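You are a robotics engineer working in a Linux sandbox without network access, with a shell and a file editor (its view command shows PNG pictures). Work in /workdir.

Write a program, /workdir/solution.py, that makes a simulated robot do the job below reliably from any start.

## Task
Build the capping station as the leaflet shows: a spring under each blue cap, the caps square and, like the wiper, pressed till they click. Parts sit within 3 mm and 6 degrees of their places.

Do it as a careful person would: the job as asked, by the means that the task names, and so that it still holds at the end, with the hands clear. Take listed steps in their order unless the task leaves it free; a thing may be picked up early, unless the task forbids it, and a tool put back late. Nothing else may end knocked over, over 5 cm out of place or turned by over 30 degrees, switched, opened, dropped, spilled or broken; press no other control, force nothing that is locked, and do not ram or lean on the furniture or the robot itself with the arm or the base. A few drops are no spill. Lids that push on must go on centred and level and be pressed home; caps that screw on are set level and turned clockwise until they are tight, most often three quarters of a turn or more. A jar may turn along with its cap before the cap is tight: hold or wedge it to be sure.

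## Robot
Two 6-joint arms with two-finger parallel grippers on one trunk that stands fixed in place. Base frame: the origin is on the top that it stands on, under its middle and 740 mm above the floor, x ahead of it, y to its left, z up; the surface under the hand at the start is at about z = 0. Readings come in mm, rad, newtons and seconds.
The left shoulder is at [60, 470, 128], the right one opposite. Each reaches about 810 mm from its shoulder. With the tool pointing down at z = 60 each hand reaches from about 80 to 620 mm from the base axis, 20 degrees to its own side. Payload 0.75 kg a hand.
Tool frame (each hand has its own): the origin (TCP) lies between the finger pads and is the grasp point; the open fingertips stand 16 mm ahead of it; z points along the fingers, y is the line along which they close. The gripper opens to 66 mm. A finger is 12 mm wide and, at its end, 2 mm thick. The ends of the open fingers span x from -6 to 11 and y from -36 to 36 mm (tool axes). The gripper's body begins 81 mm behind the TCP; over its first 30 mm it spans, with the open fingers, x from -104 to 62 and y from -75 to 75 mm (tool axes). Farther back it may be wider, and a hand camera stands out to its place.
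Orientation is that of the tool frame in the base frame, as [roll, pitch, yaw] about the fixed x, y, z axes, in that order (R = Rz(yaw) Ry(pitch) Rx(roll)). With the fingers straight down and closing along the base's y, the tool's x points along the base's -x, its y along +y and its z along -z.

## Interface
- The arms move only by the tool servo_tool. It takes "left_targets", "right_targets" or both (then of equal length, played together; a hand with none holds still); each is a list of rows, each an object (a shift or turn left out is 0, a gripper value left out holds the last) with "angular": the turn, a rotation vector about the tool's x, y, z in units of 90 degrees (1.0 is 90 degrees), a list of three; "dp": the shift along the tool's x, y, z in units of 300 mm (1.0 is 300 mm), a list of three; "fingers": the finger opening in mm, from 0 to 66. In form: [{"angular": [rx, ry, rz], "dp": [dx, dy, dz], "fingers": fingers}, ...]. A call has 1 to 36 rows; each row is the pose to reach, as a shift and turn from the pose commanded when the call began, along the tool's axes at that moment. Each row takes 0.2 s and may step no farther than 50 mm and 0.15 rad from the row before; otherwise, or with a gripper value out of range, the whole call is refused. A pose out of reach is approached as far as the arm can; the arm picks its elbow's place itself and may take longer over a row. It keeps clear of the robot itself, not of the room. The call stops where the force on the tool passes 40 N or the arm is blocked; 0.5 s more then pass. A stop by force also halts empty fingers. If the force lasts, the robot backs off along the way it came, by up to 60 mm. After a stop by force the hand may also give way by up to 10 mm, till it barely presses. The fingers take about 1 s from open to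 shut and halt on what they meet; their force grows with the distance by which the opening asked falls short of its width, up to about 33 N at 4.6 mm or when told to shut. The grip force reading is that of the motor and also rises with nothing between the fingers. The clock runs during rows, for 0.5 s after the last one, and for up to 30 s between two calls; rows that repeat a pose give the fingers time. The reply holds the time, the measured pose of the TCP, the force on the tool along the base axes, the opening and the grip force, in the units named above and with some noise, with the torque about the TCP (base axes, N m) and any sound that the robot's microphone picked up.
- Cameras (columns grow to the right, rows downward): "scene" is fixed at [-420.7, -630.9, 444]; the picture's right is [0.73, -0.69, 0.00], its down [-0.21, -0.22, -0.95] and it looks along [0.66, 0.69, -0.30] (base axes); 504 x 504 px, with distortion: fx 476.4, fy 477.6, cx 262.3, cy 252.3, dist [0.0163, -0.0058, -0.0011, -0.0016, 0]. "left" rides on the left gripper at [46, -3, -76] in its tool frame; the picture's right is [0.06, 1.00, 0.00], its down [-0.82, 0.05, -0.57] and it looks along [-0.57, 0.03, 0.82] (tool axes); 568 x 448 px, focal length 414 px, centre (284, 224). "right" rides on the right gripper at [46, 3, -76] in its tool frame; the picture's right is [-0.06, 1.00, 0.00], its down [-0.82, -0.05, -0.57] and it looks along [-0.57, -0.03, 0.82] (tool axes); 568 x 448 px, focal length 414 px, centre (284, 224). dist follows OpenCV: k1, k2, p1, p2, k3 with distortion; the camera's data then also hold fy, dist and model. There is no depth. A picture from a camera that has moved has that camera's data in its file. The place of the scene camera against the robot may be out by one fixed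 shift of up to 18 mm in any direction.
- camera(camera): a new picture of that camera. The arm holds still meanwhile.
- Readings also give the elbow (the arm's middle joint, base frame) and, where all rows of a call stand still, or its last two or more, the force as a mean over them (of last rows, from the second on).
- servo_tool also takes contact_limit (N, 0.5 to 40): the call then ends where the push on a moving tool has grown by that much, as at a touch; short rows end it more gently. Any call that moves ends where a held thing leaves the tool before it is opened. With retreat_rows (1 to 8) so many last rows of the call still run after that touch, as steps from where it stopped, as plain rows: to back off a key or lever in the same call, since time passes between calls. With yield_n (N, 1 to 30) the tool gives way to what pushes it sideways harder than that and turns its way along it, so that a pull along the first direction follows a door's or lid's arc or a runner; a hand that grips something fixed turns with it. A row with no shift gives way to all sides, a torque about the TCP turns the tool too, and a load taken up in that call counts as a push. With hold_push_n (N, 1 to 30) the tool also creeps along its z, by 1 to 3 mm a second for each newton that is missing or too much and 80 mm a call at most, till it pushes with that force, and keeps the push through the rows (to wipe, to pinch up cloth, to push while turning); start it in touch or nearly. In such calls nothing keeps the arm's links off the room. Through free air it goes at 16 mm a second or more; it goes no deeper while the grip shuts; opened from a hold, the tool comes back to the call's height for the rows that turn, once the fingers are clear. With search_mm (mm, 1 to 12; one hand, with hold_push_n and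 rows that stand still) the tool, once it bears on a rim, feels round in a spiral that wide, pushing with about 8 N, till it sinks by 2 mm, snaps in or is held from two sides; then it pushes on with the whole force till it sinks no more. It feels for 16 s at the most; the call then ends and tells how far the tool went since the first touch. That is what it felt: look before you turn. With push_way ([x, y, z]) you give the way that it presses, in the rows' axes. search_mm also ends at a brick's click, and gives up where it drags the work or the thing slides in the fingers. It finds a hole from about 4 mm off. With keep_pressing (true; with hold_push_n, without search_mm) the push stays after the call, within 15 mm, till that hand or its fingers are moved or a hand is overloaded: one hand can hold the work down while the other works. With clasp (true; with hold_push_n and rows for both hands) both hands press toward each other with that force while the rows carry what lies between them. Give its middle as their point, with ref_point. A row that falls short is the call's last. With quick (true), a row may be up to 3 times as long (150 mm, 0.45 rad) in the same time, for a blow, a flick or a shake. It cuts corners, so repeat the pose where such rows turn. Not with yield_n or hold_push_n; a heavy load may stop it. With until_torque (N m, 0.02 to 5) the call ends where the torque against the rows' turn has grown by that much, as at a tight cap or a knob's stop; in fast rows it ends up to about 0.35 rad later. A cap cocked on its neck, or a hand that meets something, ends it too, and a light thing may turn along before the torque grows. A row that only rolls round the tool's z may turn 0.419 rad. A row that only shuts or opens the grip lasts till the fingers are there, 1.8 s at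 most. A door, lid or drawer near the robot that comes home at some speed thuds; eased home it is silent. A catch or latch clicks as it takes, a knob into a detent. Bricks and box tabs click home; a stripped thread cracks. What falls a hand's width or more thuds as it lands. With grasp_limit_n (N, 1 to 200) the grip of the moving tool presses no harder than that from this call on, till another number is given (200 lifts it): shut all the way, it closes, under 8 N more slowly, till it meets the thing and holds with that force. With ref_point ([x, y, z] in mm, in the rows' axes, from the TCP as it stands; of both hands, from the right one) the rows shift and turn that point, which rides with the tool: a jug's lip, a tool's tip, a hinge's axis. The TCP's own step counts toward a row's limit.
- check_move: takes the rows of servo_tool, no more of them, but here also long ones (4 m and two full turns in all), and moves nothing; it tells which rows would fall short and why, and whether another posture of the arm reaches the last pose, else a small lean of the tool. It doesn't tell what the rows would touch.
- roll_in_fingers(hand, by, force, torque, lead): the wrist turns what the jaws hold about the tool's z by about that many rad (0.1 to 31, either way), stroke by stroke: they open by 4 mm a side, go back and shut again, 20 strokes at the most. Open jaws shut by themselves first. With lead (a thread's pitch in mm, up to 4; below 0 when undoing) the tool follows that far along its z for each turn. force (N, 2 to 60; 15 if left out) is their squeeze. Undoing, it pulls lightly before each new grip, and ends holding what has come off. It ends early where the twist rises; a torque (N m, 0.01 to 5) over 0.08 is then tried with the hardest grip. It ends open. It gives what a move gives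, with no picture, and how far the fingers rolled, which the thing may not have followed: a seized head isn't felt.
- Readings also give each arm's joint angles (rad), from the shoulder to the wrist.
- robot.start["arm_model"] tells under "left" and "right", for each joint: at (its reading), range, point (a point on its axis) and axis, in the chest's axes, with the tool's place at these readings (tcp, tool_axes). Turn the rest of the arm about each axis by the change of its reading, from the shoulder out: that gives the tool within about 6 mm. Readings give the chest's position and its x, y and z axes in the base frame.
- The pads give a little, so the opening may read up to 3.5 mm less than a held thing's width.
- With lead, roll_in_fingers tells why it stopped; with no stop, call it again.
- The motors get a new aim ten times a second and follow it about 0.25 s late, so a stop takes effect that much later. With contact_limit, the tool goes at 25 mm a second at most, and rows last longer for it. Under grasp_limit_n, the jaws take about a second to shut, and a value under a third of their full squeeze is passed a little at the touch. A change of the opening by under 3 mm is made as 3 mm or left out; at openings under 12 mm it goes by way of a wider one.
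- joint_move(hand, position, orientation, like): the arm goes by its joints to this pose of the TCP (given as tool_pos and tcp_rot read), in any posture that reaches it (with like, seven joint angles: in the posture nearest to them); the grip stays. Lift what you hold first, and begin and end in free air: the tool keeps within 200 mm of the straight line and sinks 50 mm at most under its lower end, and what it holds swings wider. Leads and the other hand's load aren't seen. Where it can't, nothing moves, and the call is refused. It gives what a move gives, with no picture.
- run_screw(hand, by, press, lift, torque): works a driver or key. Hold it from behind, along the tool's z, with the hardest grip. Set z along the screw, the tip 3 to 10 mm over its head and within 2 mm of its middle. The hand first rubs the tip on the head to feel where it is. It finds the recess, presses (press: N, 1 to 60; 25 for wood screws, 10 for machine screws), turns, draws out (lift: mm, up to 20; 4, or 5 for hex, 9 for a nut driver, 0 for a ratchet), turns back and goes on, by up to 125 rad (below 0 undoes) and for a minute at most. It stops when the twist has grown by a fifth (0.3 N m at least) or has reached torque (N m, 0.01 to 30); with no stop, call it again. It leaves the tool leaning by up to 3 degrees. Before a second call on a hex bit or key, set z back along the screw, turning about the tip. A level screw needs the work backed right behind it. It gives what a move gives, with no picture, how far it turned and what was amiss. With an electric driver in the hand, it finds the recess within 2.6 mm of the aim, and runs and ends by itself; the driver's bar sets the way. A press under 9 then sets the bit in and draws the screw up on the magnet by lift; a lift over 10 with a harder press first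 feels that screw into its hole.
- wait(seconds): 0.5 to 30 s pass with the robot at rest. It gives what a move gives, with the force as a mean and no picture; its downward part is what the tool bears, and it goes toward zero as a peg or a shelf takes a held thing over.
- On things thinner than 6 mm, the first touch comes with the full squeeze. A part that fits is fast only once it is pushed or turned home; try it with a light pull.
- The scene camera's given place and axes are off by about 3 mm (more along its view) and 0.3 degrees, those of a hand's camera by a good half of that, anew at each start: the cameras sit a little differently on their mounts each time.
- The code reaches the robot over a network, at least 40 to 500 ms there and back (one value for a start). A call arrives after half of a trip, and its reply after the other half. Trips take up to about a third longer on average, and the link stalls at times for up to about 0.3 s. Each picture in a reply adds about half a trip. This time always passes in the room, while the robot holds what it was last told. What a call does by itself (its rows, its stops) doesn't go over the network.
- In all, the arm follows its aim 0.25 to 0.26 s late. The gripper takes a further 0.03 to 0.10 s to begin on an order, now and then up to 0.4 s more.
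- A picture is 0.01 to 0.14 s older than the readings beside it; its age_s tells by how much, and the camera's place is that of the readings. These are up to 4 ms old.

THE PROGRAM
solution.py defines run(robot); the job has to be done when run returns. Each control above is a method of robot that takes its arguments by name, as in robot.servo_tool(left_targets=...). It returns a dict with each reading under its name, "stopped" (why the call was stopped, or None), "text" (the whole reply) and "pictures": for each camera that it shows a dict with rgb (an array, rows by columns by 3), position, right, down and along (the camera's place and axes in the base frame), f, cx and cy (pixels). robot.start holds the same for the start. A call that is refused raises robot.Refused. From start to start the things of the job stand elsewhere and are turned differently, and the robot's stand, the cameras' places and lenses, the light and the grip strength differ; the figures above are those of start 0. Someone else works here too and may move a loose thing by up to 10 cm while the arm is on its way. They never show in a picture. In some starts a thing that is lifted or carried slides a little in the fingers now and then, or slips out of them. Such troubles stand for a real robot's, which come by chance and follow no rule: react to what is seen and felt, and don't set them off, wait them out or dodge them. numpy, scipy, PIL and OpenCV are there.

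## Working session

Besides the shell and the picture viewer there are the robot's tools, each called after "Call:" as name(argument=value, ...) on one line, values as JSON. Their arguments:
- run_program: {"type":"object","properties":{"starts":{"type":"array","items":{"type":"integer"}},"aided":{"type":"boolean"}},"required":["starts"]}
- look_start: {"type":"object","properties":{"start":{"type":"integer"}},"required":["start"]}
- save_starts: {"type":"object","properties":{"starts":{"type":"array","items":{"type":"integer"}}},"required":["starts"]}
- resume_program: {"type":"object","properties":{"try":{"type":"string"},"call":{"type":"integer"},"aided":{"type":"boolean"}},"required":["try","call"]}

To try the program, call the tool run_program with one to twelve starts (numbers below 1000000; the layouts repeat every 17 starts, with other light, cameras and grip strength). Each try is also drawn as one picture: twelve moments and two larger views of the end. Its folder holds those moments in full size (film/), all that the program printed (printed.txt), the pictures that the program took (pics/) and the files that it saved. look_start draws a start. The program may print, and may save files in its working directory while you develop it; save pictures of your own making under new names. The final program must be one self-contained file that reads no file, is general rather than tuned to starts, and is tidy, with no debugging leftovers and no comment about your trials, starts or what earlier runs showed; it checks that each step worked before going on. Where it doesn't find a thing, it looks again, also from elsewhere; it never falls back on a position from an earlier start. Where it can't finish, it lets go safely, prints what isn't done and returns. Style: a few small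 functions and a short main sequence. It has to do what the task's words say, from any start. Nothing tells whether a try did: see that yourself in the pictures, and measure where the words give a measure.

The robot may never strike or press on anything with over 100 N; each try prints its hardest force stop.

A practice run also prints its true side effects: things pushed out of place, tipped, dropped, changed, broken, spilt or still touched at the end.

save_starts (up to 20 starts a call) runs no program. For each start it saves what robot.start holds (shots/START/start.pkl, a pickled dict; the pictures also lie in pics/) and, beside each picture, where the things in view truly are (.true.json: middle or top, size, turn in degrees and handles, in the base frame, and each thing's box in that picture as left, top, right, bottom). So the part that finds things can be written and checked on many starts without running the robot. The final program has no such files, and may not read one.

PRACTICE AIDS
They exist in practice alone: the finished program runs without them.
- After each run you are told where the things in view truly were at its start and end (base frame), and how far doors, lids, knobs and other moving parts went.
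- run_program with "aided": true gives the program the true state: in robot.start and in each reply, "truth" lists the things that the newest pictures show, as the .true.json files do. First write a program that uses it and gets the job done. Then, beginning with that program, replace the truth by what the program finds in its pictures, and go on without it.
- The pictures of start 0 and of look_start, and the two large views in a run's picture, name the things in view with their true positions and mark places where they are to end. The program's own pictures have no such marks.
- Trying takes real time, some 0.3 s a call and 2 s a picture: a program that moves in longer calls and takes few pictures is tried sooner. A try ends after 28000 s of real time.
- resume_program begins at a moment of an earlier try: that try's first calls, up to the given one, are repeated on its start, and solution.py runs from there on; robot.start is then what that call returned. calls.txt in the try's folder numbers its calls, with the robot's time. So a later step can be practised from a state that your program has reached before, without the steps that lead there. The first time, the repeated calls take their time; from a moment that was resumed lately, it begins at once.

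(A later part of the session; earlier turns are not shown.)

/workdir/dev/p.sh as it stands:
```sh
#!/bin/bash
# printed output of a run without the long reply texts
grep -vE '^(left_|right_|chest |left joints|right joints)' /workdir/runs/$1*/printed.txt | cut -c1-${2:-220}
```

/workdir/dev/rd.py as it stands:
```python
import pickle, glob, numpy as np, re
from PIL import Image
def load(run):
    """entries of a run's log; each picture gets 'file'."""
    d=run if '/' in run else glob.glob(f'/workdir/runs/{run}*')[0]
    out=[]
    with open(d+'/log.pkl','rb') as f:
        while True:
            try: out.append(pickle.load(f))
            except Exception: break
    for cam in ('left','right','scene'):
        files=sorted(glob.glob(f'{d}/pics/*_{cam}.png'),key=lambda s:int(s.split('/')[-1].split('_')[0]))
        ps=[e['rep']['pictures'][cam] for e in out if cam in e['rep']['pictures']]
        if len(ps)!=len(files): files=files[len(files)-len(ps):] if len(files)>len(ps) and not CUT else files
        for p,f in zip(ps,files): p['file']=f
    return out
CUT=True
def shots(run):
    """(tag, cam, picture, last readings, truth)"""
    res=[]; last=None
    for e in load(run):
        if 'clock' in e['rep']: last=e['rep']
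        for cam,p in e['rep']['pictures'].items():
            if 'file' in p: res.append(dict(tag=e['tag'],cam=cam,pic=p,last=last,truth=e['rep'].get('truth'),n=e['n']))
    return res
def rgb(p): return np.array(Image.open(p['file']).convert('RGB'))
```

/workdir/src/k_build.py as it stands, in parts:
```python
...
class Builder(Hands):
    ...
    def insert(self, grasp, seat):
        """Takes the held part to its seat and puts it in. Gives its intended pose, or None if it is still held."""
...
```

Call:
run_program(starts=[0,2,3,7], aided=true)

```text
start 0: the program ran to its end; ended at 1854 s after 576 calls; force stops 0; side effects: none; picture: runs/016_start0/film.png
truly, at the start (base frame, mm): lift gear middle [144.0, -7.0, 11.0], turned -115.0 degrees; waste ink pad middle [435.0, 43.0, 17.0], turned -146.0 degrees; spittoon funnel middle [127.0, 322.0, 15.0], turned 64.0 degrees; cap sled middle [84.0, 102.0, 17.0], turned -99.0 degrees; cap spring middle [264.0, 204.0, 8.0], turned 101.0 degrees; cap spring middle [255.0, -128.0, 8.0], turned -20.0 degrees; cap spring middle [423.0, -57.0, 8.0], turned 28.0 degrees; cap spring middle [365.0, -93.0, 8.0], turned 170.0 degrees; nozzle wiper middle [342.0, 280.0, 16.0], turned 140.0 degrees; nozzle cap middle [288.0, -259.0, 9.0], turned 89.0 degrees; nozzle cap middle [427.0, -114.0, 9.0], turned 60.0 degrees; nozzle cap middle [507.0, -270.0, 9.0], turned 34.0 degrees; nozzle cap middle [222.0, -195.0, 9.0], turned -78.0 degrees; peg strip middle [375.0, -255.0, 8.0], turned -90.0 degrees; station leaflet middle [619.0, 59.0, 133.0], turned -87.0 degrees
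truly, at the end (base frame, mm): lift gear middle [249.0, -19.0, 21.0], turned -130.0 degrees; waste ink pad middle [285.0, 107.0, 27.0], turned -90.0 degrees; spittoon funnel middle [285.0, 106.0, 45.0], turned 90.0 degrees; cap sled middle [289.0, -19.0, 36.0], turned -90.0 degrees; cap spring middle [290.0, -56.0, 39.0], turned 38.0 degrees; nozzle wiper middle [285.0, 63.0, 26.0], turned 90.0 degrees; nozzle cap middle [289.0, -55.0, 55.0], turned 91.0 degrees; nozzle cap middle [289.0, -7.0, 55.0], turned -90.0 degrees; nozzle cap middle [289.0, 17.0, 55.0], turned 91.0 degrees; nozzle cap middle [289.0, -31.0, 55.0], turned -90.0 degrees; peg strip middle [375.0, -255.0, 8.0], turned -90.0 degrees; station leaflet middle [619.0, 59.0, 133.0], turned -87.0 degrees
31.6] []
   station 0.71 [ 0.01 -0.23  0.38  0.02 -0.17 -0.01]
   check 0.89 [ 0.12 -0.06 -0.39 -0.08 -0.19 -0.15]
   truth [([289.0, -32.0, 55.0], -90.0, 0, [46.0, 63.0])] [286.23 -32.9   45.3 ]
===== cap 526 1313
   plan cap True right [ 288. -259.    0.] 28 46 1.6 0
   see cap 0.89 [ 2.61  2.32 -0.3   0.02 -0.01  0.35]
   settle [0.58 2.23 2.69] [ 0.87 -3.78 -6.51  5.57  4.73  3.38] [-1.08  4.04 -8.    0.3   5.77 -3.05]
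   settle [-0.92 -1.37 -0.51] [-1.23 -0.28  2.62 -0.1   2.81  0.21] [-1.74  6.87 -3.12 -3.88  2.23 -5.59]
   settle [0.76 1.09 1.  ] [ 0.34 -2.09 -1.55  1.1  -2.18 -3.93] [-0.81  7.08 -5.08 -3.8   0.12 -5.75]
   settle [-0.1  -0.5  -0.79] [ 0.05  2.91 -0.38 -1.87  1.28  0.58] [-1.07  8.   -3.92 -4.63  1.76 -2.8 ]
   see cap 0.87 [ 0.36 -0.22 -0.62  0.09  0.02  0.05]
   at grasp [-0.02  0.77  0.89 -0.12 -0.08  0.06]
   opening 27.5
   in hand 0.85 [ 0.1  -0.02 -0.73  0.24 -0.14  0.26]
   station 0.72 [-0.32  0.15  0.39  0.1  -0.12  0.04]
   settle [ 0.21 -1.24 -2.36] [-0.46  4.08  1.65 -2.57  0.78 -1.72] [-1.07  8.   -3.92 -4.63  1.76 -2.8 ]
   settle [-0.28  0.07 -1.2 ] [ 0.31 -0.67  5.29  0.73 -7.03  0.08] [-0.72  4.94 -5.16 -2.7   1.17 -1.51]
   settle [0.53 0.38 0.77] [ 0.46  0.2  -3.05 -2.41  1.59 -0.52] [-0.96  5.45 -8.   -3.25  6.45 -1.57]
   settle [-0.73 -0.9  -1.12] [-0.87  0.41  3.31  2.96  0.32  1.87] [-1.3   5.3  -5.71 -1.44  5.25 -1.17]
   settle [ 0.05  0.04 -0.01] [ 1.19  0.08 -0.11 -2.75 -0.15 -1.93] [-0.65  4.99 -8.   -3.66  5.01 -2.57]
   down 7.0 [ 0.07  0.58  7.13  0.31  0.02 -0.05] [0.1 0.  0.9] False
   down 4.5 [0.09 0.17 6.41 0.27 0.   0.14] [ 0.6 -0.2  1.6] False
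   down 2.0 [ 0.07 -0.17  1.07  0.24 -0.13  0.06] [0.4 1.2 1.9] False
   down -2.5 [-0.71 -0.55  1.01 -0.02  0.21  0.22] [1.2 2.4 7.4] False
   press 8 [-0.12  0.2  -0.34  0.26  0.07  0.27] [-1.5 -1.5  8.8] []
   press 12 [-0.11  0.11 -0.37  0.38  0.18  0.36] [-1.  -0.8 12.7] []
   press 16 [-0.11  0.11 -0.47  0.38  0.18  0.37] [ 1.   0.6 18.5] []
   press 20 [-0.01  0.11 -0.47  0.38  0.18  0.37] [ 0.1  0.7 24. ] []
   press 24 [ 0.03 -0.01 -0.62  0.43  0.3   0.36] [ 1.3  1.8 28.8] []
   press 28 [ 0.1  -0.02 -0.7   0.44  0.35  0.42] [-0.4 -0.9 28.5] []
   press 32 [ 0.2  -0.12 -0.8   0.44  0.35  0.43] [ 0.4  1.  31.5] []
   station 0.73 [ 0.12 -0.17  0.44  0.01 -0.12 -0.02]
   check 0.87 [-0.17  0.13 -0.32  0.16  0.16  0.26]
   truth [([289.0, -55.0, 55.0], 91.0, 0, [46.0, 63.0])] [286.25 -56.9   45.3 ]
.
.
.
.
.
.
.
.
.
.
.
.
.
.
.
.
.
.
.
.
.
.
.
.
.

start 2: the program ran to its end; ended at 254 s after 84 calls; force stops 0; side effects: cs spring2 is still touched; picture: runs/016_start2/film.png
truly, at the start (base frame, mm): lift gear middle [433.0, -60.0, 11.0], turned 149.0 degrees; waste ink pad middle [337.0, 447.0, 17.0], turned 144.0 degrees; spittoon funnel middle [240.0, 224.0, 15.0], turned 106.0 degrees; cap sled middle [359.0, 242.0, 17.0], turned 68.0 degrees; cap spring middle [159.0, -126.0, 8.0], turned -139.0 degrees; cap spring middle [308.0, 32.0, 18.0], turned -138.0 degrees; cap spring middle [93.0, -62.0, 8.0], turned 109.0 degrees; cap spring middle [475.0, -304.0, 8.0], turned 129.0 degrees; nozzle wiper middle [235.0, 436.0, 16.0], turned -95.0 degrees; nozzle cap middle [290.0, -382.0, 9.0], turned 157.0 degrees; nozzle cap middle [378.0, -130.0, 9.0], turned 125.0 degrees; nozzle cap middle [425.0, -190.0, 9.0], turned -154.0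 degrees; nozzle cap middle [524.0, -202.0, 9.0], turned 165.0 degrees; station leaflet middle [626.0, 57.0, 133.0], turned -88.0 degrees; peg strip middle [375.0, -255.0, 8.0], turned -90.0 degrees
truly, at the end (base frame, mm): lift gear middle [433.0, -60.0, 11.0], turned 149.0 degrees; waste ink pad middle [337.0, 447.0, 17.0], turned 144.0 degrees; spittoon funnel middle [240.0, 224.0, 15.0], turned 106.0 degrees; cap sled middle [359.0, 242.0, 17.0], turned 68.0 degrees; cap spring middle [159.0, -126.0, 8.0], turned -139.0 degrees; cap spring middle [361.0, 472.0, 249.0], turned -121.0 degrees; cap spring middle [475.0, -304.0, 8.0], turned 129.0 degrees; nozzle wiper middle [235.0, 436.0, 16.0], turned -95.0 degrees; nozzle cap middle [290.0, -382.0, 9.0], turned 157.0 degrees; nozzle cap middle [378.0, -130.0, 9.0], turned 125.0 degrees; nozzle cap middle [425.0, -190.0, 9.0], turned -154.0 degrees; nozzle cap middle [524.0, -202.0, 9.0], turned 165.0 degrees; peg strip middle [375.0, -255.0, 8.0], turned -90.0 degrees; station leaflet middle [626.0, 57.0, 133.0], turned -88.0 degrees
===== gear 67 0
   plan spring False left [308.  32.  10.] 12 30 2.2 0
   see spring 0.82 [-1.45 -0.48  0.11  0.03  0.05  0.02]
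   settle [-0.43 -0.22 -1.14] [-1.73 -0.71  5.23  1.92 -7.1  -1.83] [0. 0. 0. 0. 0. 0.]
   see spring 0.77 [-0.33  0.11 -0.04  0.02  0.02  0.82]
   at grasp [-0.2   0.51 -2.21  0.02 -0.08  0.06]
   opening 10.8
Trying again: no place to put the spring down
TROUBLE no place to put the spring down
.
.
.
.
.
.
.
.
.
.
.
.
.
.
.
.
.
.
.
.
.
.
.
.
.

start 3: the program ran to its end; ended at 1953 s after 590 calls; force stops 0; side effects: none; picture: runs/016_start3/film.png
truly, at the start (base frame, mm): lift gear middle [106.0, -61.0, 11.0], turned -157.0 degrees; waste ink pad middle [28.0, 198.0, 17.0], turned -146.0 degrees; spittoon funnel middle [37.0, 99.0, 15.0], turned 123.0 degrees; cap sled middle [442.0, 358.0, 17.0], turned 97.0 degrees; cap spring middle [353.0, -102.0, 8.0], turned -159.0 degrees; cap spring middle [369.0, -16.0, 8.0], turned 97.0 degrees; cap spring middle [327.0, 110.0, 8.0], turned 93.0 degrees; nozzle wiper middle [202.0, 232.0, 16.0], turned 7.0 degrees; nozzle cap middle [142.0, -119.0, 9.0], turned -173.0 degrees; nozzle cap middle [389.0, -279.0, 9.0], turned 14.0 degrees; nozzle cap middle [337.0, 27.0, 9.0], turned 97.0 degrees; nozzle cap middle [231.0, -151.0, 9.0], turned 93.0 degrees; station leaflet middle [554.0, -16.0, 133.0], turned -85.0 degrees; peg strip middle [325.0, -255.0, 8.0], turned -90.0 degrees
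truly, at the end (base frame, mm): lift gear middle [199.0, -19.0, 21.0], turned -149.0 degrees; waste ink pad middle [235.0, 106.0, 27.0], turned -90.0 degrees; spittoon funnel middle [235.0, 106.0, 45.0], turned 90.0 degrees; cap sled middle [239.0, -20.0, 36.0], turned 90.0 degrees; cap spring middle [239.0, -55.0, 39.0], turned 98.0 degrees; nozzle wiper middle [235.0, 63.0, 26.0], turned -90.0 degrees; nozzle cap middle [238.0, -56.0, 55.0], turned 90.0 degrees; nozzle cap middle [239.0, 16.0, 55.0], turned 90.0 degrees; nozzle cap middle [239.0, -32.0, 55.0], turned 90.0 degrees; nozzle cap middle [239.0, -8.0, 55.0], turned 90.0 degrees; peg strip middle [325.0, -255.0, 8.0], turned -90.0 degrees; station leaflet middle [554.0, -16.0, 133.0], turned -85.0 degrees
0.37 -0.06  0.02] [-0.3  0.  27.4] []
   press 32 [-0.55  0.35 -2.07  0.37 -0.06  0.02] [-0.5  0.3 32.9] []
   station 0.74 [-0.05  0.23  0.5   0.1  -0.28 -0.05]
   check 0.89 [ 0.14  0.21  0.56  0.11 -0.69 -0.08]
   truth [([239.0, -31.0, 55.0], 90.0, 0, [46.0, 63.0])] [236.76 -33.39  45.3 ]
===== cap 540 1442
   plan cap True right [ 142. -119.    0.] 28 46 1.6 0
   see cap 0.9 [ 2.52 -1.55 -0.15 -0.04 -0.    0.03]
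   settle [0.31 0.88 1.75] [-1.31 -4.43 -0.63  2.21 -1.12  1.14] [-0.98 -3.66  3.14 -1.02  2.41 -4.01]
   settle [ 0.2  -0.   -0.16] [-1.9  -0.4   1.27  2.81 -2.32 -3.15] [ 0.   -0.34  3.62 -2.67  3.25 -4.87]
   see cap 0.88 [ 0.05  0.15 -0.31 -0.06 -0.05  0.11]
   at grasp [ 0.7   0.31 -0.19  0.11  0.08  0.35]
   opening 27.3
   in hand 0.39 [ 0.03  0.24  0.13 -0.21 -1.33  0.31]
   station 0.64 [-0.12 -0.25 -0.02  0.09 -0.17  0.1 ]
   settle [ 0.2  -0.55 -2.  ] [-1.37  2.74  2.79  1.03 -3.19 -0.74] [ 0.   -0.34  3.62 -2.67  3.25 -4.87]
   settle [-1.06 -1.81 -1.86] [ 0.75  5.31 -2.09 -0.61 10.86 -0.95] [ 1.04 -2.39  1.52 -3.45  5.64 -4.32]
   settle [0.97 1.26 1.82] [-0.37 -5.29  2.21 -1.06 -8.66 -3.03] [ 0.47 -6.37  3.09 -2.99 -2.51 -3.61]
   settle [0.73 0.57 0.88] [ 0.3  -0.65 -2.06 -2.7  -0.39  6.82] [ 0.75 -2.4   1.43 -2.2   3.99 -1.34]
   settle [-0.32  0.63  0.7 ] [-0.23 -0.85 -1.07  3.21 -0.14 -2.14] [ 0.52 -1.91  2.97 -0.18  4.28 -6.45]
   settle [-0.15 -1.09 -0.99] [-0.28  0.64  2.41 -0.99  0.94 -3.49] [ 0.69 -1.28  3.77 -2.58  4.38 -4.85]
   down 7.0 [ 0.95  0.76  6.74  0.35 -0.32  0.16] [-0.9 -1.   1.3] False
   down 4.5 [ 0.28  0.81  6.3   0.33 -0.1   0.11] [-0.3 -0.5  0.7] False
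   down 2.0 [-0.03 -0.03  2.42  0.32 -0.06  0.15] [0.  0.8 0.7] False
   down -2.5 [-0.22 -1.41  0.6   0.08 -0.13  0.01] [0.7 0.2 7.3] False
   press 8 [ 0.19 -0.49  0.26  0.32 -0.29  0.  ] [-0.9 -1.   9.4] []
   press 12 [-0.45 -0.39 -0.61  0.42 -0.17 -0.11] [ 0.5  2.8 12. ] []
   press 16 [-0.55 -0.39 -0.61  0.42 -0.17 -0.11] [ 0.1  0.4 19.8] []
   press 20 [-0.53 -0.37 -0.63  0.43 -0.23 -0.11] [-0.3  0.4 20.5] []
   press 24 [-0.53 -0.37 -0.73  0.43 -0.23 -0.11] [ 0.9  1.9 26.2] []
   press 28 [-0.63 -0.37 -0.73  0.43 -0.23 -0.11] [ 0.8  0.3 29.3] []
   press 32 [-0.63 -0.37 -0.73  0.43 -0.23 -0.11] [ 1.   0.2 34. ] []
   station 0.76 [ 0.04 -0.23 -0.29  0.06 -0.18  0.07]
   check 0.92 [-0.08  0.4   1.52  0.56  0.34  0.46]
   truth [([238.0, -56.0, 55.0], 90.0, 0, [46.0, 63.0])] [236.82 -57.39  45.3 ]
.
.
.
.
.
.
.
.
.
.
.
.
.
.
.
.
.
.
.
.
.
.
.
.
.

start 7: the program ran to its end; ended at 2105 s after 641 calls; force stops 0; side effects: none; picture: runs/016_start7/film.png
truly, at the start (base frame, mm): lift gear middle [383.0, -100.0, 11.0], turned -87.0 degrees; waste ink pad middle [133.0, 317.0, 17.0], turned -163.0 degrees; spittoon funnel middle [79.0, 208.0, 15.0], turned -62.0 degrees; cap sled middle [503.0, 300.0, 17.0], turned -158.0 degrees; cap spring middle [207.0, 5.0, 8.0], turned -55.0 degrees; cap spring middle [353.0, -32.0, 8.0], turned 141.0 degrees; cap spring middle [310.0, -150.0, 8.0], turned -166.0 degrees; cap spring middle [171.0, -151.0, 8.0], turned -165.0 degrees; nozzle wiper middle [348.0, 303.0, 16.0], turned -47.0 degrees; nozzle cap middle [188.0, -194.0, 9.0], turned 125.0 degrees; nozzle cap middle [244.0, -347.0, 9.0], turned 87.0 degrees; nozzle cap middle [381.0, 92.0, 9.0], turned -12.0 degrees; nozzle cap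 middle [221.0, -287.0, 9.0], turned -154.0 degrees; station leaflet middle [540.0, -96.0, 133.0], turned -83.0 degrees; peg strip middle [375.0, -255.0, 8.0], turned -90.0 degrees
truly, at the end (base frame, mm): lift gear middle [249.0, -19.0, 21.0], turned -95.0 degrees; waste ink pad middle [285.0, 107.0, 27.0], turned -90.0 degrees; spittoon funnel middle [284.0, 108.0, 45.0], turned 90.0 degrees; cap sled middle [289.0, -19.0, 36.0], turned 90.0 degrees; cap spring middle [289.0, -55.0, 39.0], turned -76.0 degrees; nozzle wiper middle [285.0, 63.0, 26.0], turned -90.0 degrees; nozzle cap middle [289.0, -55.0, 55.0], turned -90.0 degrees; nozzle cap middle [289.0, -31.0, 55.0], turned -90.0 degrees; nozzle cap middle [289.0, 17.0, 55.0], turned 90.0 degrees; nozzle cap middle [289.0, -7.0, 55.0], turned -90.0 degrees; station leaflet middle [540.0, -96.0, 133.0], turned -83.0 degrees; peg strip middle [375.0, -255.0, 8.0], turned -90.0 degrees
  press 24 [ 0.52 -0.73  0.21 -0.8  -0.14  0.08] [ 0.4  0.5 25.9] []
   press 28 [ 0.62 -0.73  0.21 -0.8  -0.14  0.08] [ 0.3  0.5 27.6] []
   press 32 [ 0.52 -0.53  0.01 -0.8  -0.13  0.08] [-0.9 -1.4 30. ] []
   station 0.79 [ 0.12  0.21  0.16  0.19  0.02 -0.07]
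   check 0.97 [ 0.36 -0.34  1.16 -0.38 -0.76 -0.03]
   truth [([289.0, -32.0, 55.0], -90.0, 0, [46.0, 63.0])] [296.   -25.19  45.3 ]
===== cap 590 1632
   plan cap True right [ 188. -194.    0.] 28 46 1.6 0
   see cap 0.72 [-8.36  1.26  0.03  0.05 -0.03  0.22]
   settle [1.55 1.1  1.97] [-1.76 -4.   -3.04 -2.3  -0.35  4.28] [ 1.81  0.48 -2.92 -3.47  3.53  4.8 ]
   settle [0.26 0.73 0.91] [ 3.78 -1.73 -1.47 -6.61 -0.03  4.6 ] [ 3.13  3.48 -0.64 -1.75  3.79  1.58]
   see cap 0.96 [-1.53  0.05 -0.1   0.11  0.03  0.09]
   at grasp [ 0.95  0.85  1.11 -0.13 -0.19  0.14]
   opening 27.6
   in hand 0.96 [-0.35 -0.04 -0.45  0.08  0.5   0.08]
   station 0.81 [-0.2   0.26  0.49 -0.05  0.    0.11]
   settle [-0.55 -0.84 -2.95] [ 0.13  1.28  8.14 -0.   -7.29  1.81] [ 3.13  3.48 -0.64 -1.75  3.79  1.58]
   settle [0.9  0.97 1.97] [-0.75 -1.28 -4.65  0.23  1.03 -3.94] [ 3.03  2.53 -6.74 -1.75  8.    0.23]
   settle [-0.34  0.68  0.29] [ 1.86  0.53 -1.88 -1.2   0.54  6.17] [ 3.6   3.49 -3.25 -1.92  7.23  3.18]
   settle [-0.5  -0.64 -1.84] [-0.42  1.3   4.22  1.46 -2.77 -4.31] [ 2.2   3.09 -1.85 -1.02  6.83 -1.44]
   settle [-0.33 -0.3  -0.79] [ 0.16  3.55 -3.23  0.29  5.25 -0.85] [ 2.51  2.12 -5.01 -2.11  8.    1.78]
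   down 7.0 [ 0.66 -0.63  8.38 -0.27 -0.12  0.18] [ 1.   3.2 -0.4] False
   down 4.5 [ 0.43 -0.05  3.86 -0.39  0.05  0.14] [ 0.  -0.6  1.3] False
   down 2.0 [ 0.34 -0.22  3.28  0.01 -0.13 -0.  ] [2.8 4.6 0. ] False
   down -2.5 [ 0.09  0.01  1.51 -0.22 -0.01 -0.01] [ 0.2 -2.2  7.6] False
   press 8 [ 0.07 -0.35  0.66 -0.39 -0.   -0.  ] [-1.  -0.2 10. ] []
   press 12 [ 0.07 -0.55  0.75 -0.39 -0.   -0.  ] [ 1.3  0.7 16.7] []
   press 16 [ 0.12 -0.53  0.78 -0.62  0.06  0.01] [-0.6 -2.5 18.1] []
   press 20 [ 0.21 -0.57  0.75 -0.73  0.06  0.02] [-0.6  0.1 19.7] []
   press 24 [ 0.1  -0.79  0.72 -0.79  0.07  0.02] [-0.7 -1.5 21.8] []
   press 28 [ 0.18 -0.94  0.69 -0.9   0.07  0.03] [ 0.1  0.  26.9] []
   press 32 [ 0.18 -0.98  0.64 -1.02  0.02  0.04] [-0.4  0.5 28.5] []
   station 0.9 [ 0.43  0.16  0.16  0.11 -0.1  -0.09]
   check 0.98 [ 0.1   0.05  0.83 -0.68 -0.27  0.41]
   truth [([289.0, -55.0, 55.0], -90.0, 0, [46.0, 63.0])] [296.25 -49.19  45.3 ]
.
.
.
.
.
.
.
.
.
.
.
.
.
.
.
.
.
.
.
.
.
.
.
.
.
```

```bash
cd /workdir; ls runs | tail -4; dev/p.sh 016_start0 190 | head -220
```

```text
016_start0
016_start2
016_start3
016_start7
===== gear 68 0
   plan gear True right [144.  -7.   0.] 15 33 0.9 0
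   see gear 0.96 [-1.94 -2.79 -0.09 -0.   -0.01  1.84]
   settle [-0.52 -1.34 -1.7 ] [-1.02  1.17  4.27  3.94 -0.48 -1.92] [0. 0. 0. 0. 0. 0.]
   settle [0.18 0.74 0.84] [-1.57 -1.48 -0.53  3.5  -2.09 -1.51] [ 0.76 -0.88 -3.2  -2.95  0.36  1.44]
   see gear 0.91 [-0.35 -0.17 -0.17 -0.03  0.01  0.02]
   at grasp [ 1.59  0.6   2.4  -0.3   0.57 -0.06]
   opening 13.1
   in hand 0.61 [-1.47 -0.04 -0.48 -0.19  0.42  0.16]
   station 0.6 [-0.27 -0.32  0.06 -0.02  0.01  0.01]
   settle [-0.06  0.7   0.36] [ 0.85 -1.35  1.02 -0.39 -3.6   0.65] [ 0.76 -0.88 -3.2  -2.95  0.36  1.44]
   settle [ 0.05 -0.07 -0.67] [ 0.39  3.7  -3.93 -1.23  4.26  1.49] [ 0.13  0.14 -3.97 -2.66  3.06  0.96]
   down 19.0 [-0.11 -0.73 19.42 -0.18 -0.07  0.12] [-0.6  0.7 -0.5] False
   down 16.5 [-0.02 -1.48 18.17 -0.5  -0.14  0.03] [-0.9 -3.   6. ] False
   down 14.0 [ 0.04 -0.46 18.03 -0.23 -0.07  0.07] [-0.5 -1.1  8.5] False
   in hand 0.63 [ 0.01 -0.01 -0.09 -0.1  -0.09 -0.45]
   station 0.64 [-0.28 -0.1   0.18 -0.01  0.03  0.01]
   settle [0.14 0.79 1.3 ] [ 1.09  0.08 -4.72 -1.74  3.25  1.92] [ 0.13  0.14 -3.97 -2.66  3.06  0.96]
   settle [-0.19  0.44  0.47] [ 1.14 -4.41  5.84 -0.98 -7.97  2.28] [-0.69  0.08 -0.43 -1.35  0.62 -0.48]
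   settle [ 0.27 -0.14 -0.17] [-1.79  1.29 -1.56  2.63  1.82 -3.75] [-1.55  3.38 -4.81 -0.62  6.6  -2.19]
   down 19.0 [ 0.75 -1.61 19.27 -0.63 -0.09  0.02] [-0.3 -1.4  0.4] False
   down 16.5 [ 0.59 -0.8  18.04 -0.46 -0.05  0.06] [-1.1 -1.3  2.6] False
   down 14.0 [ 0.16  0.59 15.97 -0.07  0.05  0.1 ] [-0.1  0.1  1.3] False
   down 9.5 [ 0.09  0.6  10.61  0.08 -0.    0.04] [0.8 1.5 0.9] False
   down 5.0 [-0.17  0.68  5.72 -0.05  0.    0.16] [0.8 0.9 1. ] False
   down 0.5 [-0.11  0.35  1.33 -0.02  0.04 -0.09] [-0.4  1.3  1.8] False
   down -2.5 [-0.26  0.41 -1.73  0.06 -0.04  0.03] [0.9 0.8 0.5] False
   station 0.75 [-0.08  0.15  0.09 -0.1   0.   -0.05]
   check 0.69 [ 0.18 -0.35 -0.35  0.45  0.34  0.47]
   truth [([249.0, -19.0, 21.0], -130.0, 0, [10.0, 32.0])] [246.22 -20.94  10.  ]
===== pad 103 100
   plan pad True left [435.  43.   0.] 40 58 1.9 0
   see pad 0.96 [-0.73 -3.32 -0.13  0.03  0.   -0.03]
   settle [-0.04  0.57 -3.97] [ 0.6   4.13  5.49 -0.08 -5.6   2.58] [0. 0. 0. 0. 0. 0.]
   settle [-0.26  1.7  -1.7 ] [-0.27 -2.22  9.96  5.02 -3.23  2.05] [-0.45 -3.09 -4.11  0.06  4.2  -1.94]
   settle [-0.37  0.08 -0.74] [ 1.22 -1.3   4.96 -4.32 -3.47 -1.48] [-0.24 -1.43 -8.   -3.71  6.62 -3.47]
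   see pad 0.92 [ 0.37 -0.01 -0.38  0.05 -0.09  0.02]
   at grasp [ 0.47  0.57  1.03 -0.12  0.05  0.2 ]
   opening 34.6
Trying again: the fingers missed the pad
   plan pad True left [432.04  41.43  -0.52] 40 58 1.9 0
   see pad 0.99 [-0.4  -0.63  0.31  0.03  0.07  0.17]
   settle [-1.01  0.41 -0.38] [ 0.19 -1.07  3.34 -2.84  1.34 -1.78] [-0.24 -1.43 -8.   -3.71  6.62 -3.47]
   settle [-0.29 -0.55 -1.53] [ 0.22  0.39  4.36 -3.37 -5.99  0.7 ] [-0.39 -0.63 -8.   -1.58  5.61 -2.14]
   see pad 0.9 [ 0.24 -0.32 -0.1   0.05 -0.04 -0.02]
   at grasp [ 0.35 -0.96 -0.85 -0.08  0.05 -0.06]
   opening 36.5
   in hand 0.44 [ 0.16  0.61 -0.07  0.7  -0.54 -0.02]
   station 0.88 [ 0.3  -0.31 -0.12 -0.02  0.01  0.01]
   settle [ 2.05 -1.8   2.92] [ 1.48 -1.13 -9.01  0.76  3.04  2.95] [-0.39 -0.63 -8.   -1.58  5.61 -2.14]
   settle [-1.27  1.65 -0.95] [-0.88  1.29  1.64  0.8   5.74 -4.06] [-1.5   0.22 -1.25 -2.15  3.33 -4.35]
   settle [ 0.53  0.84 -0.52] [ 3.03  0.16  1.72 -1.83 -0.8   2.98] [-0.84 -0.74 -2.47 -2.75 -0.98 -1.3 ]
   settle [-0.01 -3.05  1.07] [-2.5  -0.91 -2.63 -2.59 -6.58  2.7 ] [-3.11 -0.87 -3.76 -1.37 -0.37 -3.54]
   settle [ 0.38  1.37 -0.36] [ 1.65  2.02 -1.71  1.61  5.85  0.06] [-1.24 -0.19 -1.79  0.57  4.56 -5.56]
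   settle [-0.15 -1.59  1.32] [-2.46 -2.45 -1.12  0.41 -2.61 -5.53] [-2.48 -1.7  -0.51 -0.64  0.17 -5.61]
   down 18.5 [-0.29 -1.   19.22 -0.29 -0.19  0.14] [ 1.  -0.4  0.9] False
   down 16.0 [-0.17 -0.25 16.55 -0.07 -0.07  0.24] [-0.2  0.9  0.2] False
   down 13.5 [-0.33 -0.33 13.43 -0.19 -0.17  0.15] [ 0.7 -0.5  0.7] False
   down 9.0 [ 0.11 -0.35  9.92 -0.19 -0.28  0.18] [ 0.7 -1.   1.8] False
   down 4.5 [ 0.08  0.03  4.62 -0.09 -0.14  0.09] [ 0.9 -0.2  0.6] False
   down 0.0 [ 0.18 -0.35  0.37 -0.32 -0.25  0.17] [ 0.8 -0.8  1.8] False
   down -2.5 [ 0.21 -1.07  0.27 -0.21 -0.14  0.18] [-1.2  3.   1.5] False
   station 0.88 [ 0.23 -0.05 -0.1   0.01 -0.02 -0.  ]
   check 0.91 [-0.3  -0.21  0.28  0.47 -0.35  0.02]
   truth [([285.0, 106.0, 27.0], -90.0, 0, [10.0, 44.0])] [282.11 105.09  10.  ]
===== funnel 145 200
   plan funnel True left [127. 322.   0.] 47 65 2.6 15
   see funnel 0.99 [ 1.3   3.73  0.2   0.04  0.03 -0.21]
   settle [ 1.07 -0.82  1.08] [ 1.93 -6.75 -0.47  0.29 -2.4   1.01] [-0.63  0.14  0.33 -0.95  2.13 -1.46]
   settle [ 0.21 -0.2  -0.02] [ 1.9   2.1  -1.37 -1.39  0.7   6.48] [-2.08  5.2   0.69 -1.16  3.93 -2.22]
   see funnel 0.97 [ 0.11 -0.06  0.17  0.01  0.07 -0.1 ]
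   at grasp [ 0.55  1.08  1.5  -0.3  -0.11 -0.18]
   opening 46.4
   in hand 0.89 [-0.2  -0.28 -0.58 -0.26 -0.1  -0.01]
   station 0.94 [-0.21  0.14  0.19 -0.01 -0.    0.03]
   settle [-0.91  0.42 -3.38] [-1.53  6.66  1.98  0.69 -1.85  3.03] [-2.08  5.2   0.69 -1.16  3.93 -2.22]
   settle [-0.44 -0.21  0.45] [-2.79 -1.23 -0.28  3.33  0.49 -5.01] [-0.93  0.21 -0.8  -1.68  5.32 -4.5 ]
   settle [-0.03  0.37 -0.84] [-0.02  0.12  2.66  0.83 -2.73  1.2 ] [ 1.16  1.13 -0.58 -4.18  4.96 -0.74]
   settle [-0.73  0.23 -0.31] [-0.12  1.87 -1.06 -1.65  3.9   0.98] [ 1.18  1.04 -2.58 -4.8   7.   -1.64]
   settle [ 0.91 -0.61  1.2 ] [ 0.9  -3.42  0.47 -0.33 -3.96 -3.73] [ 1.27 -0.37 -1.79 -3.56  4.08 -2.38]
   settle [-0.66  1.56 -1.44] [ 1.07  4.2  -0.3   0.25  6.57  3.32] [ 0.6   2.2  -2.14 -3.32  7.05  0.42]
   down 15.5 [-0.05  0.16 16.26 -0.01 -0.18  0.18] [ 1.6 -2.4 -0.9] False
   down 13.0 [-0.81  0.76 14.01  0.26  0.09 -0.01] [0.2 0.5 1.8] False
   down 10.5 [-0.98  1.27 12.    0.27  0.09  0.1 ] [ 0.3 -0.1  1.1] False
   down 6.0 [-0.98  1.07  7.4   0.28  0.19  0.06] [ 0.  -1.   1.5] False
   down 1.5 [0.17 0.09 2.34 0.13 0.12 0.09] [-0.3  0.7  0.5] False
   down -2.5 [ 0.04  1.38  1.07  0.63  0.17 -0.02] [1.  0.6 7.8] False
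   station 0.87 [ 0.2  -0.09 -0.18 -0.03 -0.06 -0.04]
   check 0.98 [ 0.4   0.89  1.69  0.16 -0.    0.15]
   truth [([285.0, 106.0, 45.0], 90.0, 0, [30.0, 60.0])] [282.11 105.09  28.5 ]
===== wiper 173 274
   plan wiper True left [342. 280.   0.] 40 58 1.3 0
   see wiper 0.91 [ 2.93 -0.61 -0.08 -0.08  0.01  0.53]
   settle [ 0.47 -0.98  1.5 ] [ 2.26 -4.3  -0.22 -7.36 -2.28  2.03] [-0.21 -0.95 -1.91 -3.51  2.13 -2.07]
   settle [ 1.26 -0.29  0.66] [ 1.47 -0.76 -1.66 -0.27 -2.43  6.15] [-1.91  2.27 -1.75  2.01  3.84 -3.59]
   settle [-0.65 -0.53  0.21] [-2.6  -1.27  0.9   0.47  0.03 -5.45] [-3.01  2.84 -0.51  2.21  5.66 -8.  ]
   see wiper 0.97 [ 0.16  0.39 -0.14  0.03  0.   -0.09]
   at grasp [ 0.52  0.34  0.79 -0.07  0.05 -0.01]
   opening 38.7
Trying again: no free way for the left arm
   plan wiper True left [119.52 -27.63   0.3 ] 40 58 1.3 0
   see wiper 0.87 [ 0.7  -0.55 -0.49 -0.06  0.02  0.29]
   settle [-0.26  1.94 -2.94] [-2.61  4.5   2.51  6.24  3.83 -6.37] [-3.01  2.84 -0.51  2.21  5.66 -8.  ]
   settle [-0.31 -0.38  0.58] [-1.04 -4.    4.9   0.85 -6.99 -4.56] [-1.05 -0.53 -2.39 -2.47  2.79 -3.22]
   see wiper 0.97 [-0.26  0.37 -0.49  0.04  0.05  0.08]
   at grasp [ 0.31  1.02  1.49 -0.21  0.33  0.04]
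   opening 38.7
   in hand 0.9 [ 0.17 -0.07  0.58 -0.05  0.24 -0.  ]
   station 0.77 [-0.02  0.26  0.26  0.07  0.07 -0.02]
   settle [-0.51 -1.17  0.98] [-1.28 -2.26  0.21 -1.95 -2.69 -0.7 ] [-1.05 -0.53 -2.39 -2.47  2.79 -3.22]
   settle [ 0.32  0.12 -0.47] [ 0.58 -0.93  3.26  0.29 -4.69  1.34] [-0.1   1.17 -2.54 -1.    4.81 -2.7 ]
   down 9.0 [-0.15  0.27  9.01  0.13  0.04  0.28] [-0.2  1.7  0.6] False
   down 6.5 [-0.9  -0.12  7.63  0.12  0.14  0.16] [ 0.1 -0.7  5.4] False
   down 4.0 [-0.03  0.34  4.71  0.07  0.02  0.14] [ 1.2 -0.6  0.9] False
   down -0.5 [ 0.13  0.59 -0.11  0.13  0.11 -0.12] [ 0.4 -1.4  2.9] False
   down -2.5 [ 0.15  0.6  -0.21  0.14  0.13  0.22] [-0.7  0.1  5.6] False
   press 8 [ 0.15  0.6  -0.31  0.14  0.13  0.22] [0.7 0.3 9.6] []
   press 12 [ 0.32  0.69 -0.52  0.14  0.01  0.21] [ 0.2  0.3 13.6] []
   press 16 [-0.06  0.89 -1.53  0.14  0.01  0.21] [ 1.7 -3.2 18.4] []
   press 20 [-0.06  0.89 -1.63  0.14  0.01  0.21] [ 1.7 -1.2 24. ] []
   press 24 [-0.06  0.99 -1.73  0.14  0.01  0.21] [-0.8  0.8 23.5] []
   press 28 [-0.02  0.98 -1.93  0.14 -0.05  0.2 ] [ 1.2 -0.6 27.4] []
   press 32 [ 0.11  1.1  -2.42  0.14  0.07  0.26] [ 0.7 -1.2 29.2] []
   station 0.75 [-0.1   0.07 -0.03  0.16  0.   -0.01]
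   check 0.82 [ 0.22  0.41 -0.29  0.5  -0.28  0.05]
   truth [([285.0, 63.0, 26.0], 90.0, 0, [10.0, 42.0])] [282.15  61.09  10.  ]
===== sled 219 368
   plan sled True right [ 84. 102.   0.] 40 58 2.7 0
   see sled 0.01 [ 2.2  -9.65  0.    0.   -0.    0.17]
Trying again: the sled is not where it was
   found cap sled [161.0, 64.0, 17.0] 0
   plan sled True right [161.  64.   0.] 40 58 2.0 0
   see sled 0.92 [-1.61 -2.98  0.56 -0.02  0.05 -0.28]
   settle [ 1.24 -1.85 -3.04] [-2.68  6.18 -0.8  -0.43  6.07 -2.46] [-1.55  3.38 -4.81 -0.62  6.6  -2.19]
   settle [-0.05  0.06 -0.46] [-0.03  0.08  1.41  0.4  -2.02 -0.96] [ 0.46 -1.25 -4.2  -0.3   2.05 -0.35]
   see sled 0.95 [-0.3   0.7  -0.23  0.07  0.05  0.01]
   at grasp [ 0.29 -0.93  2.35  0.11  0.02  0.16]
   opening 39.0
   in hand 0.88 [-0.07  0.14 -0.19  0.07 -0.15 -0.  ]
   station 0.69 [-0.2  -0.22  0.38  0.08 -0.01  0.14]
   settle [-0.57  1.27  1.09] [ 2.   -4.03  3.14  0.22 -6.73  7.96] [ 0.46 -1.25 -4.2  -0.3   2.05 -0.35]
   settle [-0.29 -0.11 -1.07] [-0.09  2.    0.24  1.3  -0.06 -4.92] [-1.04  1.77 -6.56 -0.46  7.1  -6.32]
   settle [ 1.2  -0.88  0.22] [ -3.79  -0.21  -0.31   2.15   1.66 -10.67] [-0.98  0.27 -6.74 -1.43  7.15 -2.63]
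   settle [ 0.07 -0.16 -0.13] [ 0.05  0.33 -0.12 -0.73  0.54  0.02] [ 1.86  0.42 -6.51 -3.05  5.9   5.38]
   down 19.0 [-0.58 -1.14 19.49 -0.39  0.24  0.  ] [-1.2 -2.8  1.5] False
   down 16.5 [-0.68 -0.94 19.18 -0.38  0.23  0.  ] [-1.3 -2.5  1.5] False
   in hand 0.86 [-0.01 -0.01  0.    0.   -0.12 -0.  ]
   station 0.71 [-0.06 -0.13  0.36  0.1  -0.    0.18]
   settle [-1.25 -0.57 -0.61] [1.03 0.58 1.15 1.55 3.04 4.5 ] [ 1.86  0.42 -6.51 -3.05  5.9   5.38]
   settle [0.92 0.19 0.13] [-1.01  1.43 -2.92 -0.99  0.83 -3.92] [ 1.09 -0.01 -7.37 -4.21  3.62  2.  ]
   settle [0.42 0.99 1.4 ] [ 0.65 -0.79 -3.53 -1.31  0.25  4.9 ] [ 1.85 -1.09 -5.19 -3.47  3.    4.94]
   settle [-0.09 -0.23  0.3 ] [-0.03 -1.49  1.55  0.   -0.4  -3.43] [ 1.36 -0.5  -2.54 -2.49  2.81  1.26]
   down 19.0 [ 0.   -0.62 19.56 -0.04 -0.09 -0.28] [ 0.2 -0.4  1.1] False
   down 16.5 [-0.08  0.27 16.9   0.05 -0.    0.05] [-0.2 -0.4  1.1] False
   down 14.0 [-0.59  0.04 15.31 -0.18  0.13  0.16] [-0.6 -0.2  1.2] False
   down 9.5 [-0.08  0.02 10.7  -0.02 -0.16 -0.12] [0.  0.  1.3] False
   down 5.0 [-0.05 -0.02  6.5  -0.   -0.14 -0.16] [0.5 1.  0.4] False
   down 0.5 [-0.14  0.13  1.2   0.01 -0.11 -0.07] [-0.3  0.3  0.9] False
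   down -2.5 [ 0.29  0.15  0.24  0.01 -0.22 -0.11] [ 0.1 -0.7  6.4] False
   station 0.68 [ 0.07 -0.15  0.35  0.02 -0.11 -0.02]
   check 0.88 [-0.15 -0.57  1.09  0.02 -0.04 -0.03]
   truth [([289.0, -20.0, 36.0], -90.0, 0, [19.0, 53.0])] [286.22 -20.9   18.3 ]
===== spring 265 488
   plan spring True left [264. 204.   0.] 12 30 2.0 0
   see spring 0.67 [ 3.71  0.77  0.06  0.01 -0.02 -0.05]
   settle [0.25 0.73 0.23] [ 0.33 -0.62 -0.06  3.07  2.45  2.13] [-0.1   1.17 -2.54 -1.    4.81 -2.7 ]
   see spring 0.75 [-0.42 -0.02 -0.33  0.04 -0.05 -1.14]
   at grasp [ 1.06  1.33  0.71 -0.25  0.38  0.26]
   opening 10.6
   in hand 0.75 [-0.46  0.15  0.02 -0.11  0.24 -0.03]
   station 0.8 [-0.04 -0.28  0.38  0.   -0.08 -0.07]
   settle [-0.73  2.7  -2.91] [-0.18  4.06  3.08  2.98  6.92 -3.72] [-0.1   1.17 -2.54 -1.    4.81 -2.7 ]
   settle [ 0.49 -1.64  1.72] [ 0.35 -2.36 -1.83 -2.2  -4.43  3.42] [ 0.04 -1.88 -4.85 -3.24 -0.39  0.09]
   settle [ 0.56 -0.24  0.71] [-0.03 -3.08  2.92  1.95 -4.93 -1.04] [-0.22 -0.12 -3.48 -1.59  2.94 -2.47]
   settle [-0.68 -0.73 -0.38] [-2.18  1.51 -1.34  0.78 -0.33  0.01] [-0.2   2.2  -5.67 -3.05  6.64 -1.7 ]
   settle [-0.15  0.17  0.12] [ 0.32 -0.53  0.51 -0.96  0.47 -3.02] [ 1.44  1.07 -4.66 -3.64  6.89 -1.7 ]
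   down 22.0 [ 0.06 -0.45 22.14 -0.06 -0.11  0.31] [ 0.1 -0.4  1.7] False
   down 19.5 [ 1.07 -0.32 19.15 -0.11 -0.37 -0.11] [ 0.1 -0.1  0.8] False
   down 17.0 [ 0.51  0.07 16.5   0.08 -0.11  0.14] [ 1.7 -2.1  0.7] False
   down 12.5 [ 0.28 -1.05 11.99 -0.32 -0.24  0.02] [-0.9 -0.5  1. ] False
   down 8.0 [ 0.46 -0.17  8.92 -0.06 -0.21  0.15] [ 0.5 -0.5  1.1] False
   down 3.5 [ 0.04  0.12  4.36  0.13 -0.17  0.16] [-0.3  0.3  0.3] False
   down -1.0 [ 0.77 -0.48 -1.01  0.02 -0.32  0.13] [-0.3  2.4  2.9] False
   down -2.5 [ 0.77 -0.48 -1.01  0.02 -0.32  0.13] [0.9 0.7 4.7] False
   station 0.74 [-0.62  0.27 -0.    0.11 -0.32 -0.03]
   check 0.68 [-0.04  0.39 -0.95  0.51 -2.22  0.43]
   truth [([288.0, 17.0, 39.0], 80.0, 0, [31.0, 46.0])] [286.19  15.1   30.3 ]
===== spring 294 566
   plan spring True right [365. -93.   0.] 12 30 2.0 0
   see spring 0.76 [ 2.52 -3.1   0.05  0.07  0.01  0.17]
   settle [-0.44  0.29  0.18] [ 2.   -0.27 -0.22 -2.28  0.66  3.55] [ 1.36 -0.5  -2.54 -2.49  2.81  1.26]
   see spring 0.72 [-0.44 -0.18  0.06  0.02  0.07 -0.06]
   at grasp [ 0.38 -0.1   1.68 -0.14 -0.11  0.28]
   opening 10.6
   in hand 0.74 [-0.3   0.29  0.05 -0.01 -0.27 -0.01]
   station 0.65 [-0.31 -0.11  0.26  0.01 -0.29 -0.12]
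   settle [-1.45 -0.32 -0.76] [ 1.72 -0.44  3.35  1.33  0.05  1.4 ] [ 1.36 -0.5  -2.54 -2.49  2.81  1.26]
   settle [ 0.38 -0.7  -0.29] [-1.01  0.6   0.01 -0.58  1.86 -0.63] [ 0.07 -0.16 -5.05 -3.48  2.78  0.22]
   settle [ 0.78  0.09 -0.24] [-1.1  -2.55  5.24 -0.41 -7.77 -1.8 ] [ 0.83 -0.61 -5.05 -3.05  1.38  0.69]
   settle [-1.61 -0.09 -0.2 ] [ 2.93  2.65 -3.91 -0.45  7.65  3.95] [ 1.65  1.3  -8.   -2.75  7.21  2.03]
   settle [1.22 0.88 1.07] [-0.72 -2.25  0.25 -1.55 -5.54 -2.78] [-0.55 -0.69 -5.07 -2.41  1.47 -0.93]
   settle [-0.12 -0.7  -0.28] [-1.53 -0.28  1.49  2.63  1.26  0.98] [-0.    1.   -5.26 -1.25  5.62  1.16]
   down 22.0 [ 1.53 -0.03 21.79 -0.06 -0.25 -0.09] [-1.3 -0.7  1.1] False
   down 19.5 [ 0.49 -0.39 19.95 -0.01 -0.15  0.08] [-2.  -2.6  1.5] False
   down 17.0 [ 0.1  -0.19 17.77 -0.07 -0.24  0.09] [ 0.3 -0.6  1.3] False
   down 12.5 [-0.17  0.75 14.6   0.02 -0.29  0.14] [-0.2 -0.3  2.1] False
   in hand 0.77 [ 0.05 -0.07 -0.12  0.26  0.12  0.02]
   station 0.78 [-0.05 -0.12  0.47 -0.03  0.04 -0.04]
   settle [-0.81 -0.27 -0.03] [ 1.64  1.71 -2.87 -1.03  5.77 -2.04] [ 1.14  1.21 -6.37 -3.22  4.67  0.42]
   settle [0.99 0.17 0.96] [-0.83 -1.85 -0.05 -1.82 -2.02  1.58] [-0.08 -0.07 -4.22 -2.45  0.34  1.95]
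   settle [-1.37  0.23 -0.7 ] [ 2.27 -0.52  3.25  0.79 -2.15  3.18] [ 0.54  1.32 -4.19 -1.09  1.86  0.76]
   settle [-0.71 -1.08 -1.55] [-0.29  3.46 -0.62  1.46  5.44 -1.47] [-1.16  1.71 -6.62 -1.68  3.47 -1.62]
   settle [ 1.13  0.53 -0.13] [-0.18 -2.48  4.7  -3.03 -9.62 -1.62] [-0.94 -0.89 -6.16 -2.77 -0.61 -0.52]
   settle [ 0.28 -0.13  0.89] [-1.35 -0.5  -2.12  1.63  2.85  5.14] [-0.8   0.97 -8.   -0.5   6.61  0.7 ]
   down 22.0 [ 1.45  0.72 22.1   0.05 -0.48 -0.27] [-0.9 -2.   2.4] False
   down 19.5 [ 0.01 -0.07 21.29 -0.12  0.01 -0.08] [1.8 3.2 0.8] False
   down 17.0 [ 0.3   0.64 18.33  0.05 -0.23 -0.05] [-0.5 -0.1  1.4] False
   down 12.5 [-0.15  0.24 13.36  0.06  0.04 -0.02] [-0.2  1.   1.1] False
   down 8.0 [-0.05 -0.02  8.97 -0.02 -0.05  0.04] [-0.5 -0.1  1.3] False
   down 3.5 [ 0.76 -0.05  3.95 -0.13 -0.41 -0.21] [-1.6 -1.4  1.1] False
```

View /workdir/runs/016_start0/film.png

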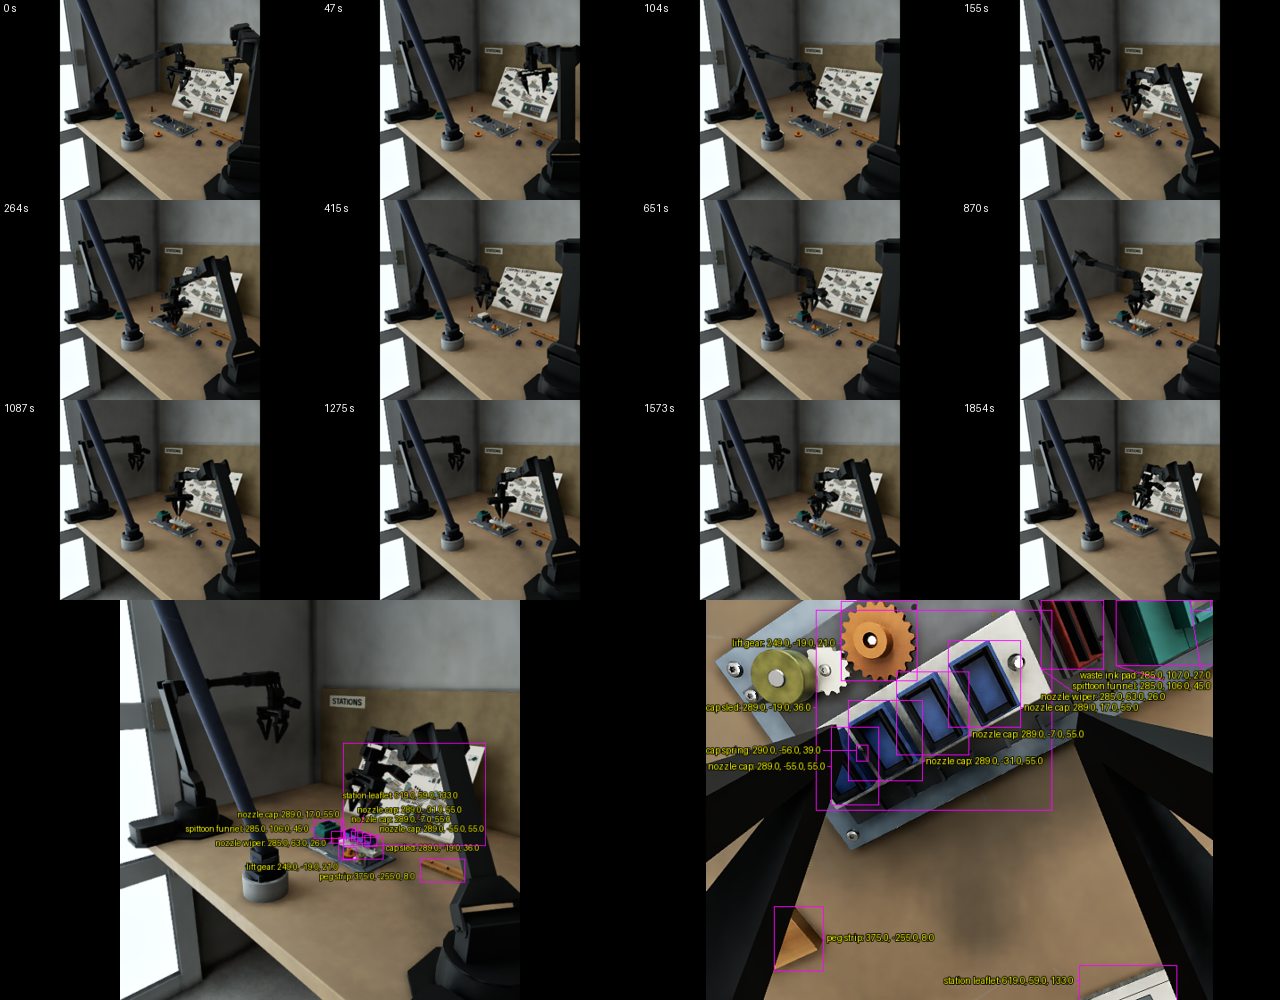

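```bash
cd /workdir
python - <<'EOF'
import sys; sys.path.insert(0,'dev')
import rd, collections,re
for run in('016_start0','016_start3','016_start7'):
    L=rd.load(run); keys=collections.Counter(); odd=[]
    for e in L:
        r=e['rep']; keys.update(r.keys())
        for l in r.get('text','').split('\n'):
            if not re.match(r'(left_|right_|chest |left joints|right joints|clock)',l) and e['name']!='camera': odd.append((e['n'],e['tag'],l[:160]))
    print(run,[k for k in keys if not k.startswith(('left_','right_'))]); print(len(odd)); [print('  ',o) for o in odd[:30]]
EOF
```

```text
016_start0 ['stopped', 'text', 'clock', 'chest position', 'chest axes', 'truth', 'pictures', 'arm_model', "right joints allow a turn about the tool's z of", "left joints allow a turn about the tool's z of", 'taken', 'heard']
5
   (209, 'wiper', 'heard: snap')
   (451, 'cap', 'heard: snap')
   (483, 'cap', 'heard: snap')
   (514, 'cap', 'heard: snap')
   (548, 'cap', 'heard: snap')
016_start3 ['stopped', 'text', 'clock', 'chest position', 'chest axes', 'truth', 'pictures', 'arm_model', "right joints allow a turn about the tool's z of", "left joints allow a turn about the tool's z of", 'taken', 'heard']
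5
   (191, 'wiper', 'heard: snap')
   (457, 'cap', 'heard: snap')
   (498, 'cap', 'heard: snap')
   (528, 'cap', 'heard: snap')
   (562, 'cap', 'heard: snap')
016_start7 ['stopped', 'text', 'clock', 'chest position', 'chest axes', 'truth', 'pictures', 'arm_model', "right joints allow a turn about the tool's z of", "left joints allow a turn about the tool's z of", 'taken', 'heard']
5
   (234, 'wiper', 'heard: snap')
   (460, 'cap', 'heard: snap')
   (522, 'cap', 'heard: snap')
   (579, 'cap', 'heard: snap')
   (612, 'cap', 'heard: snap')
```

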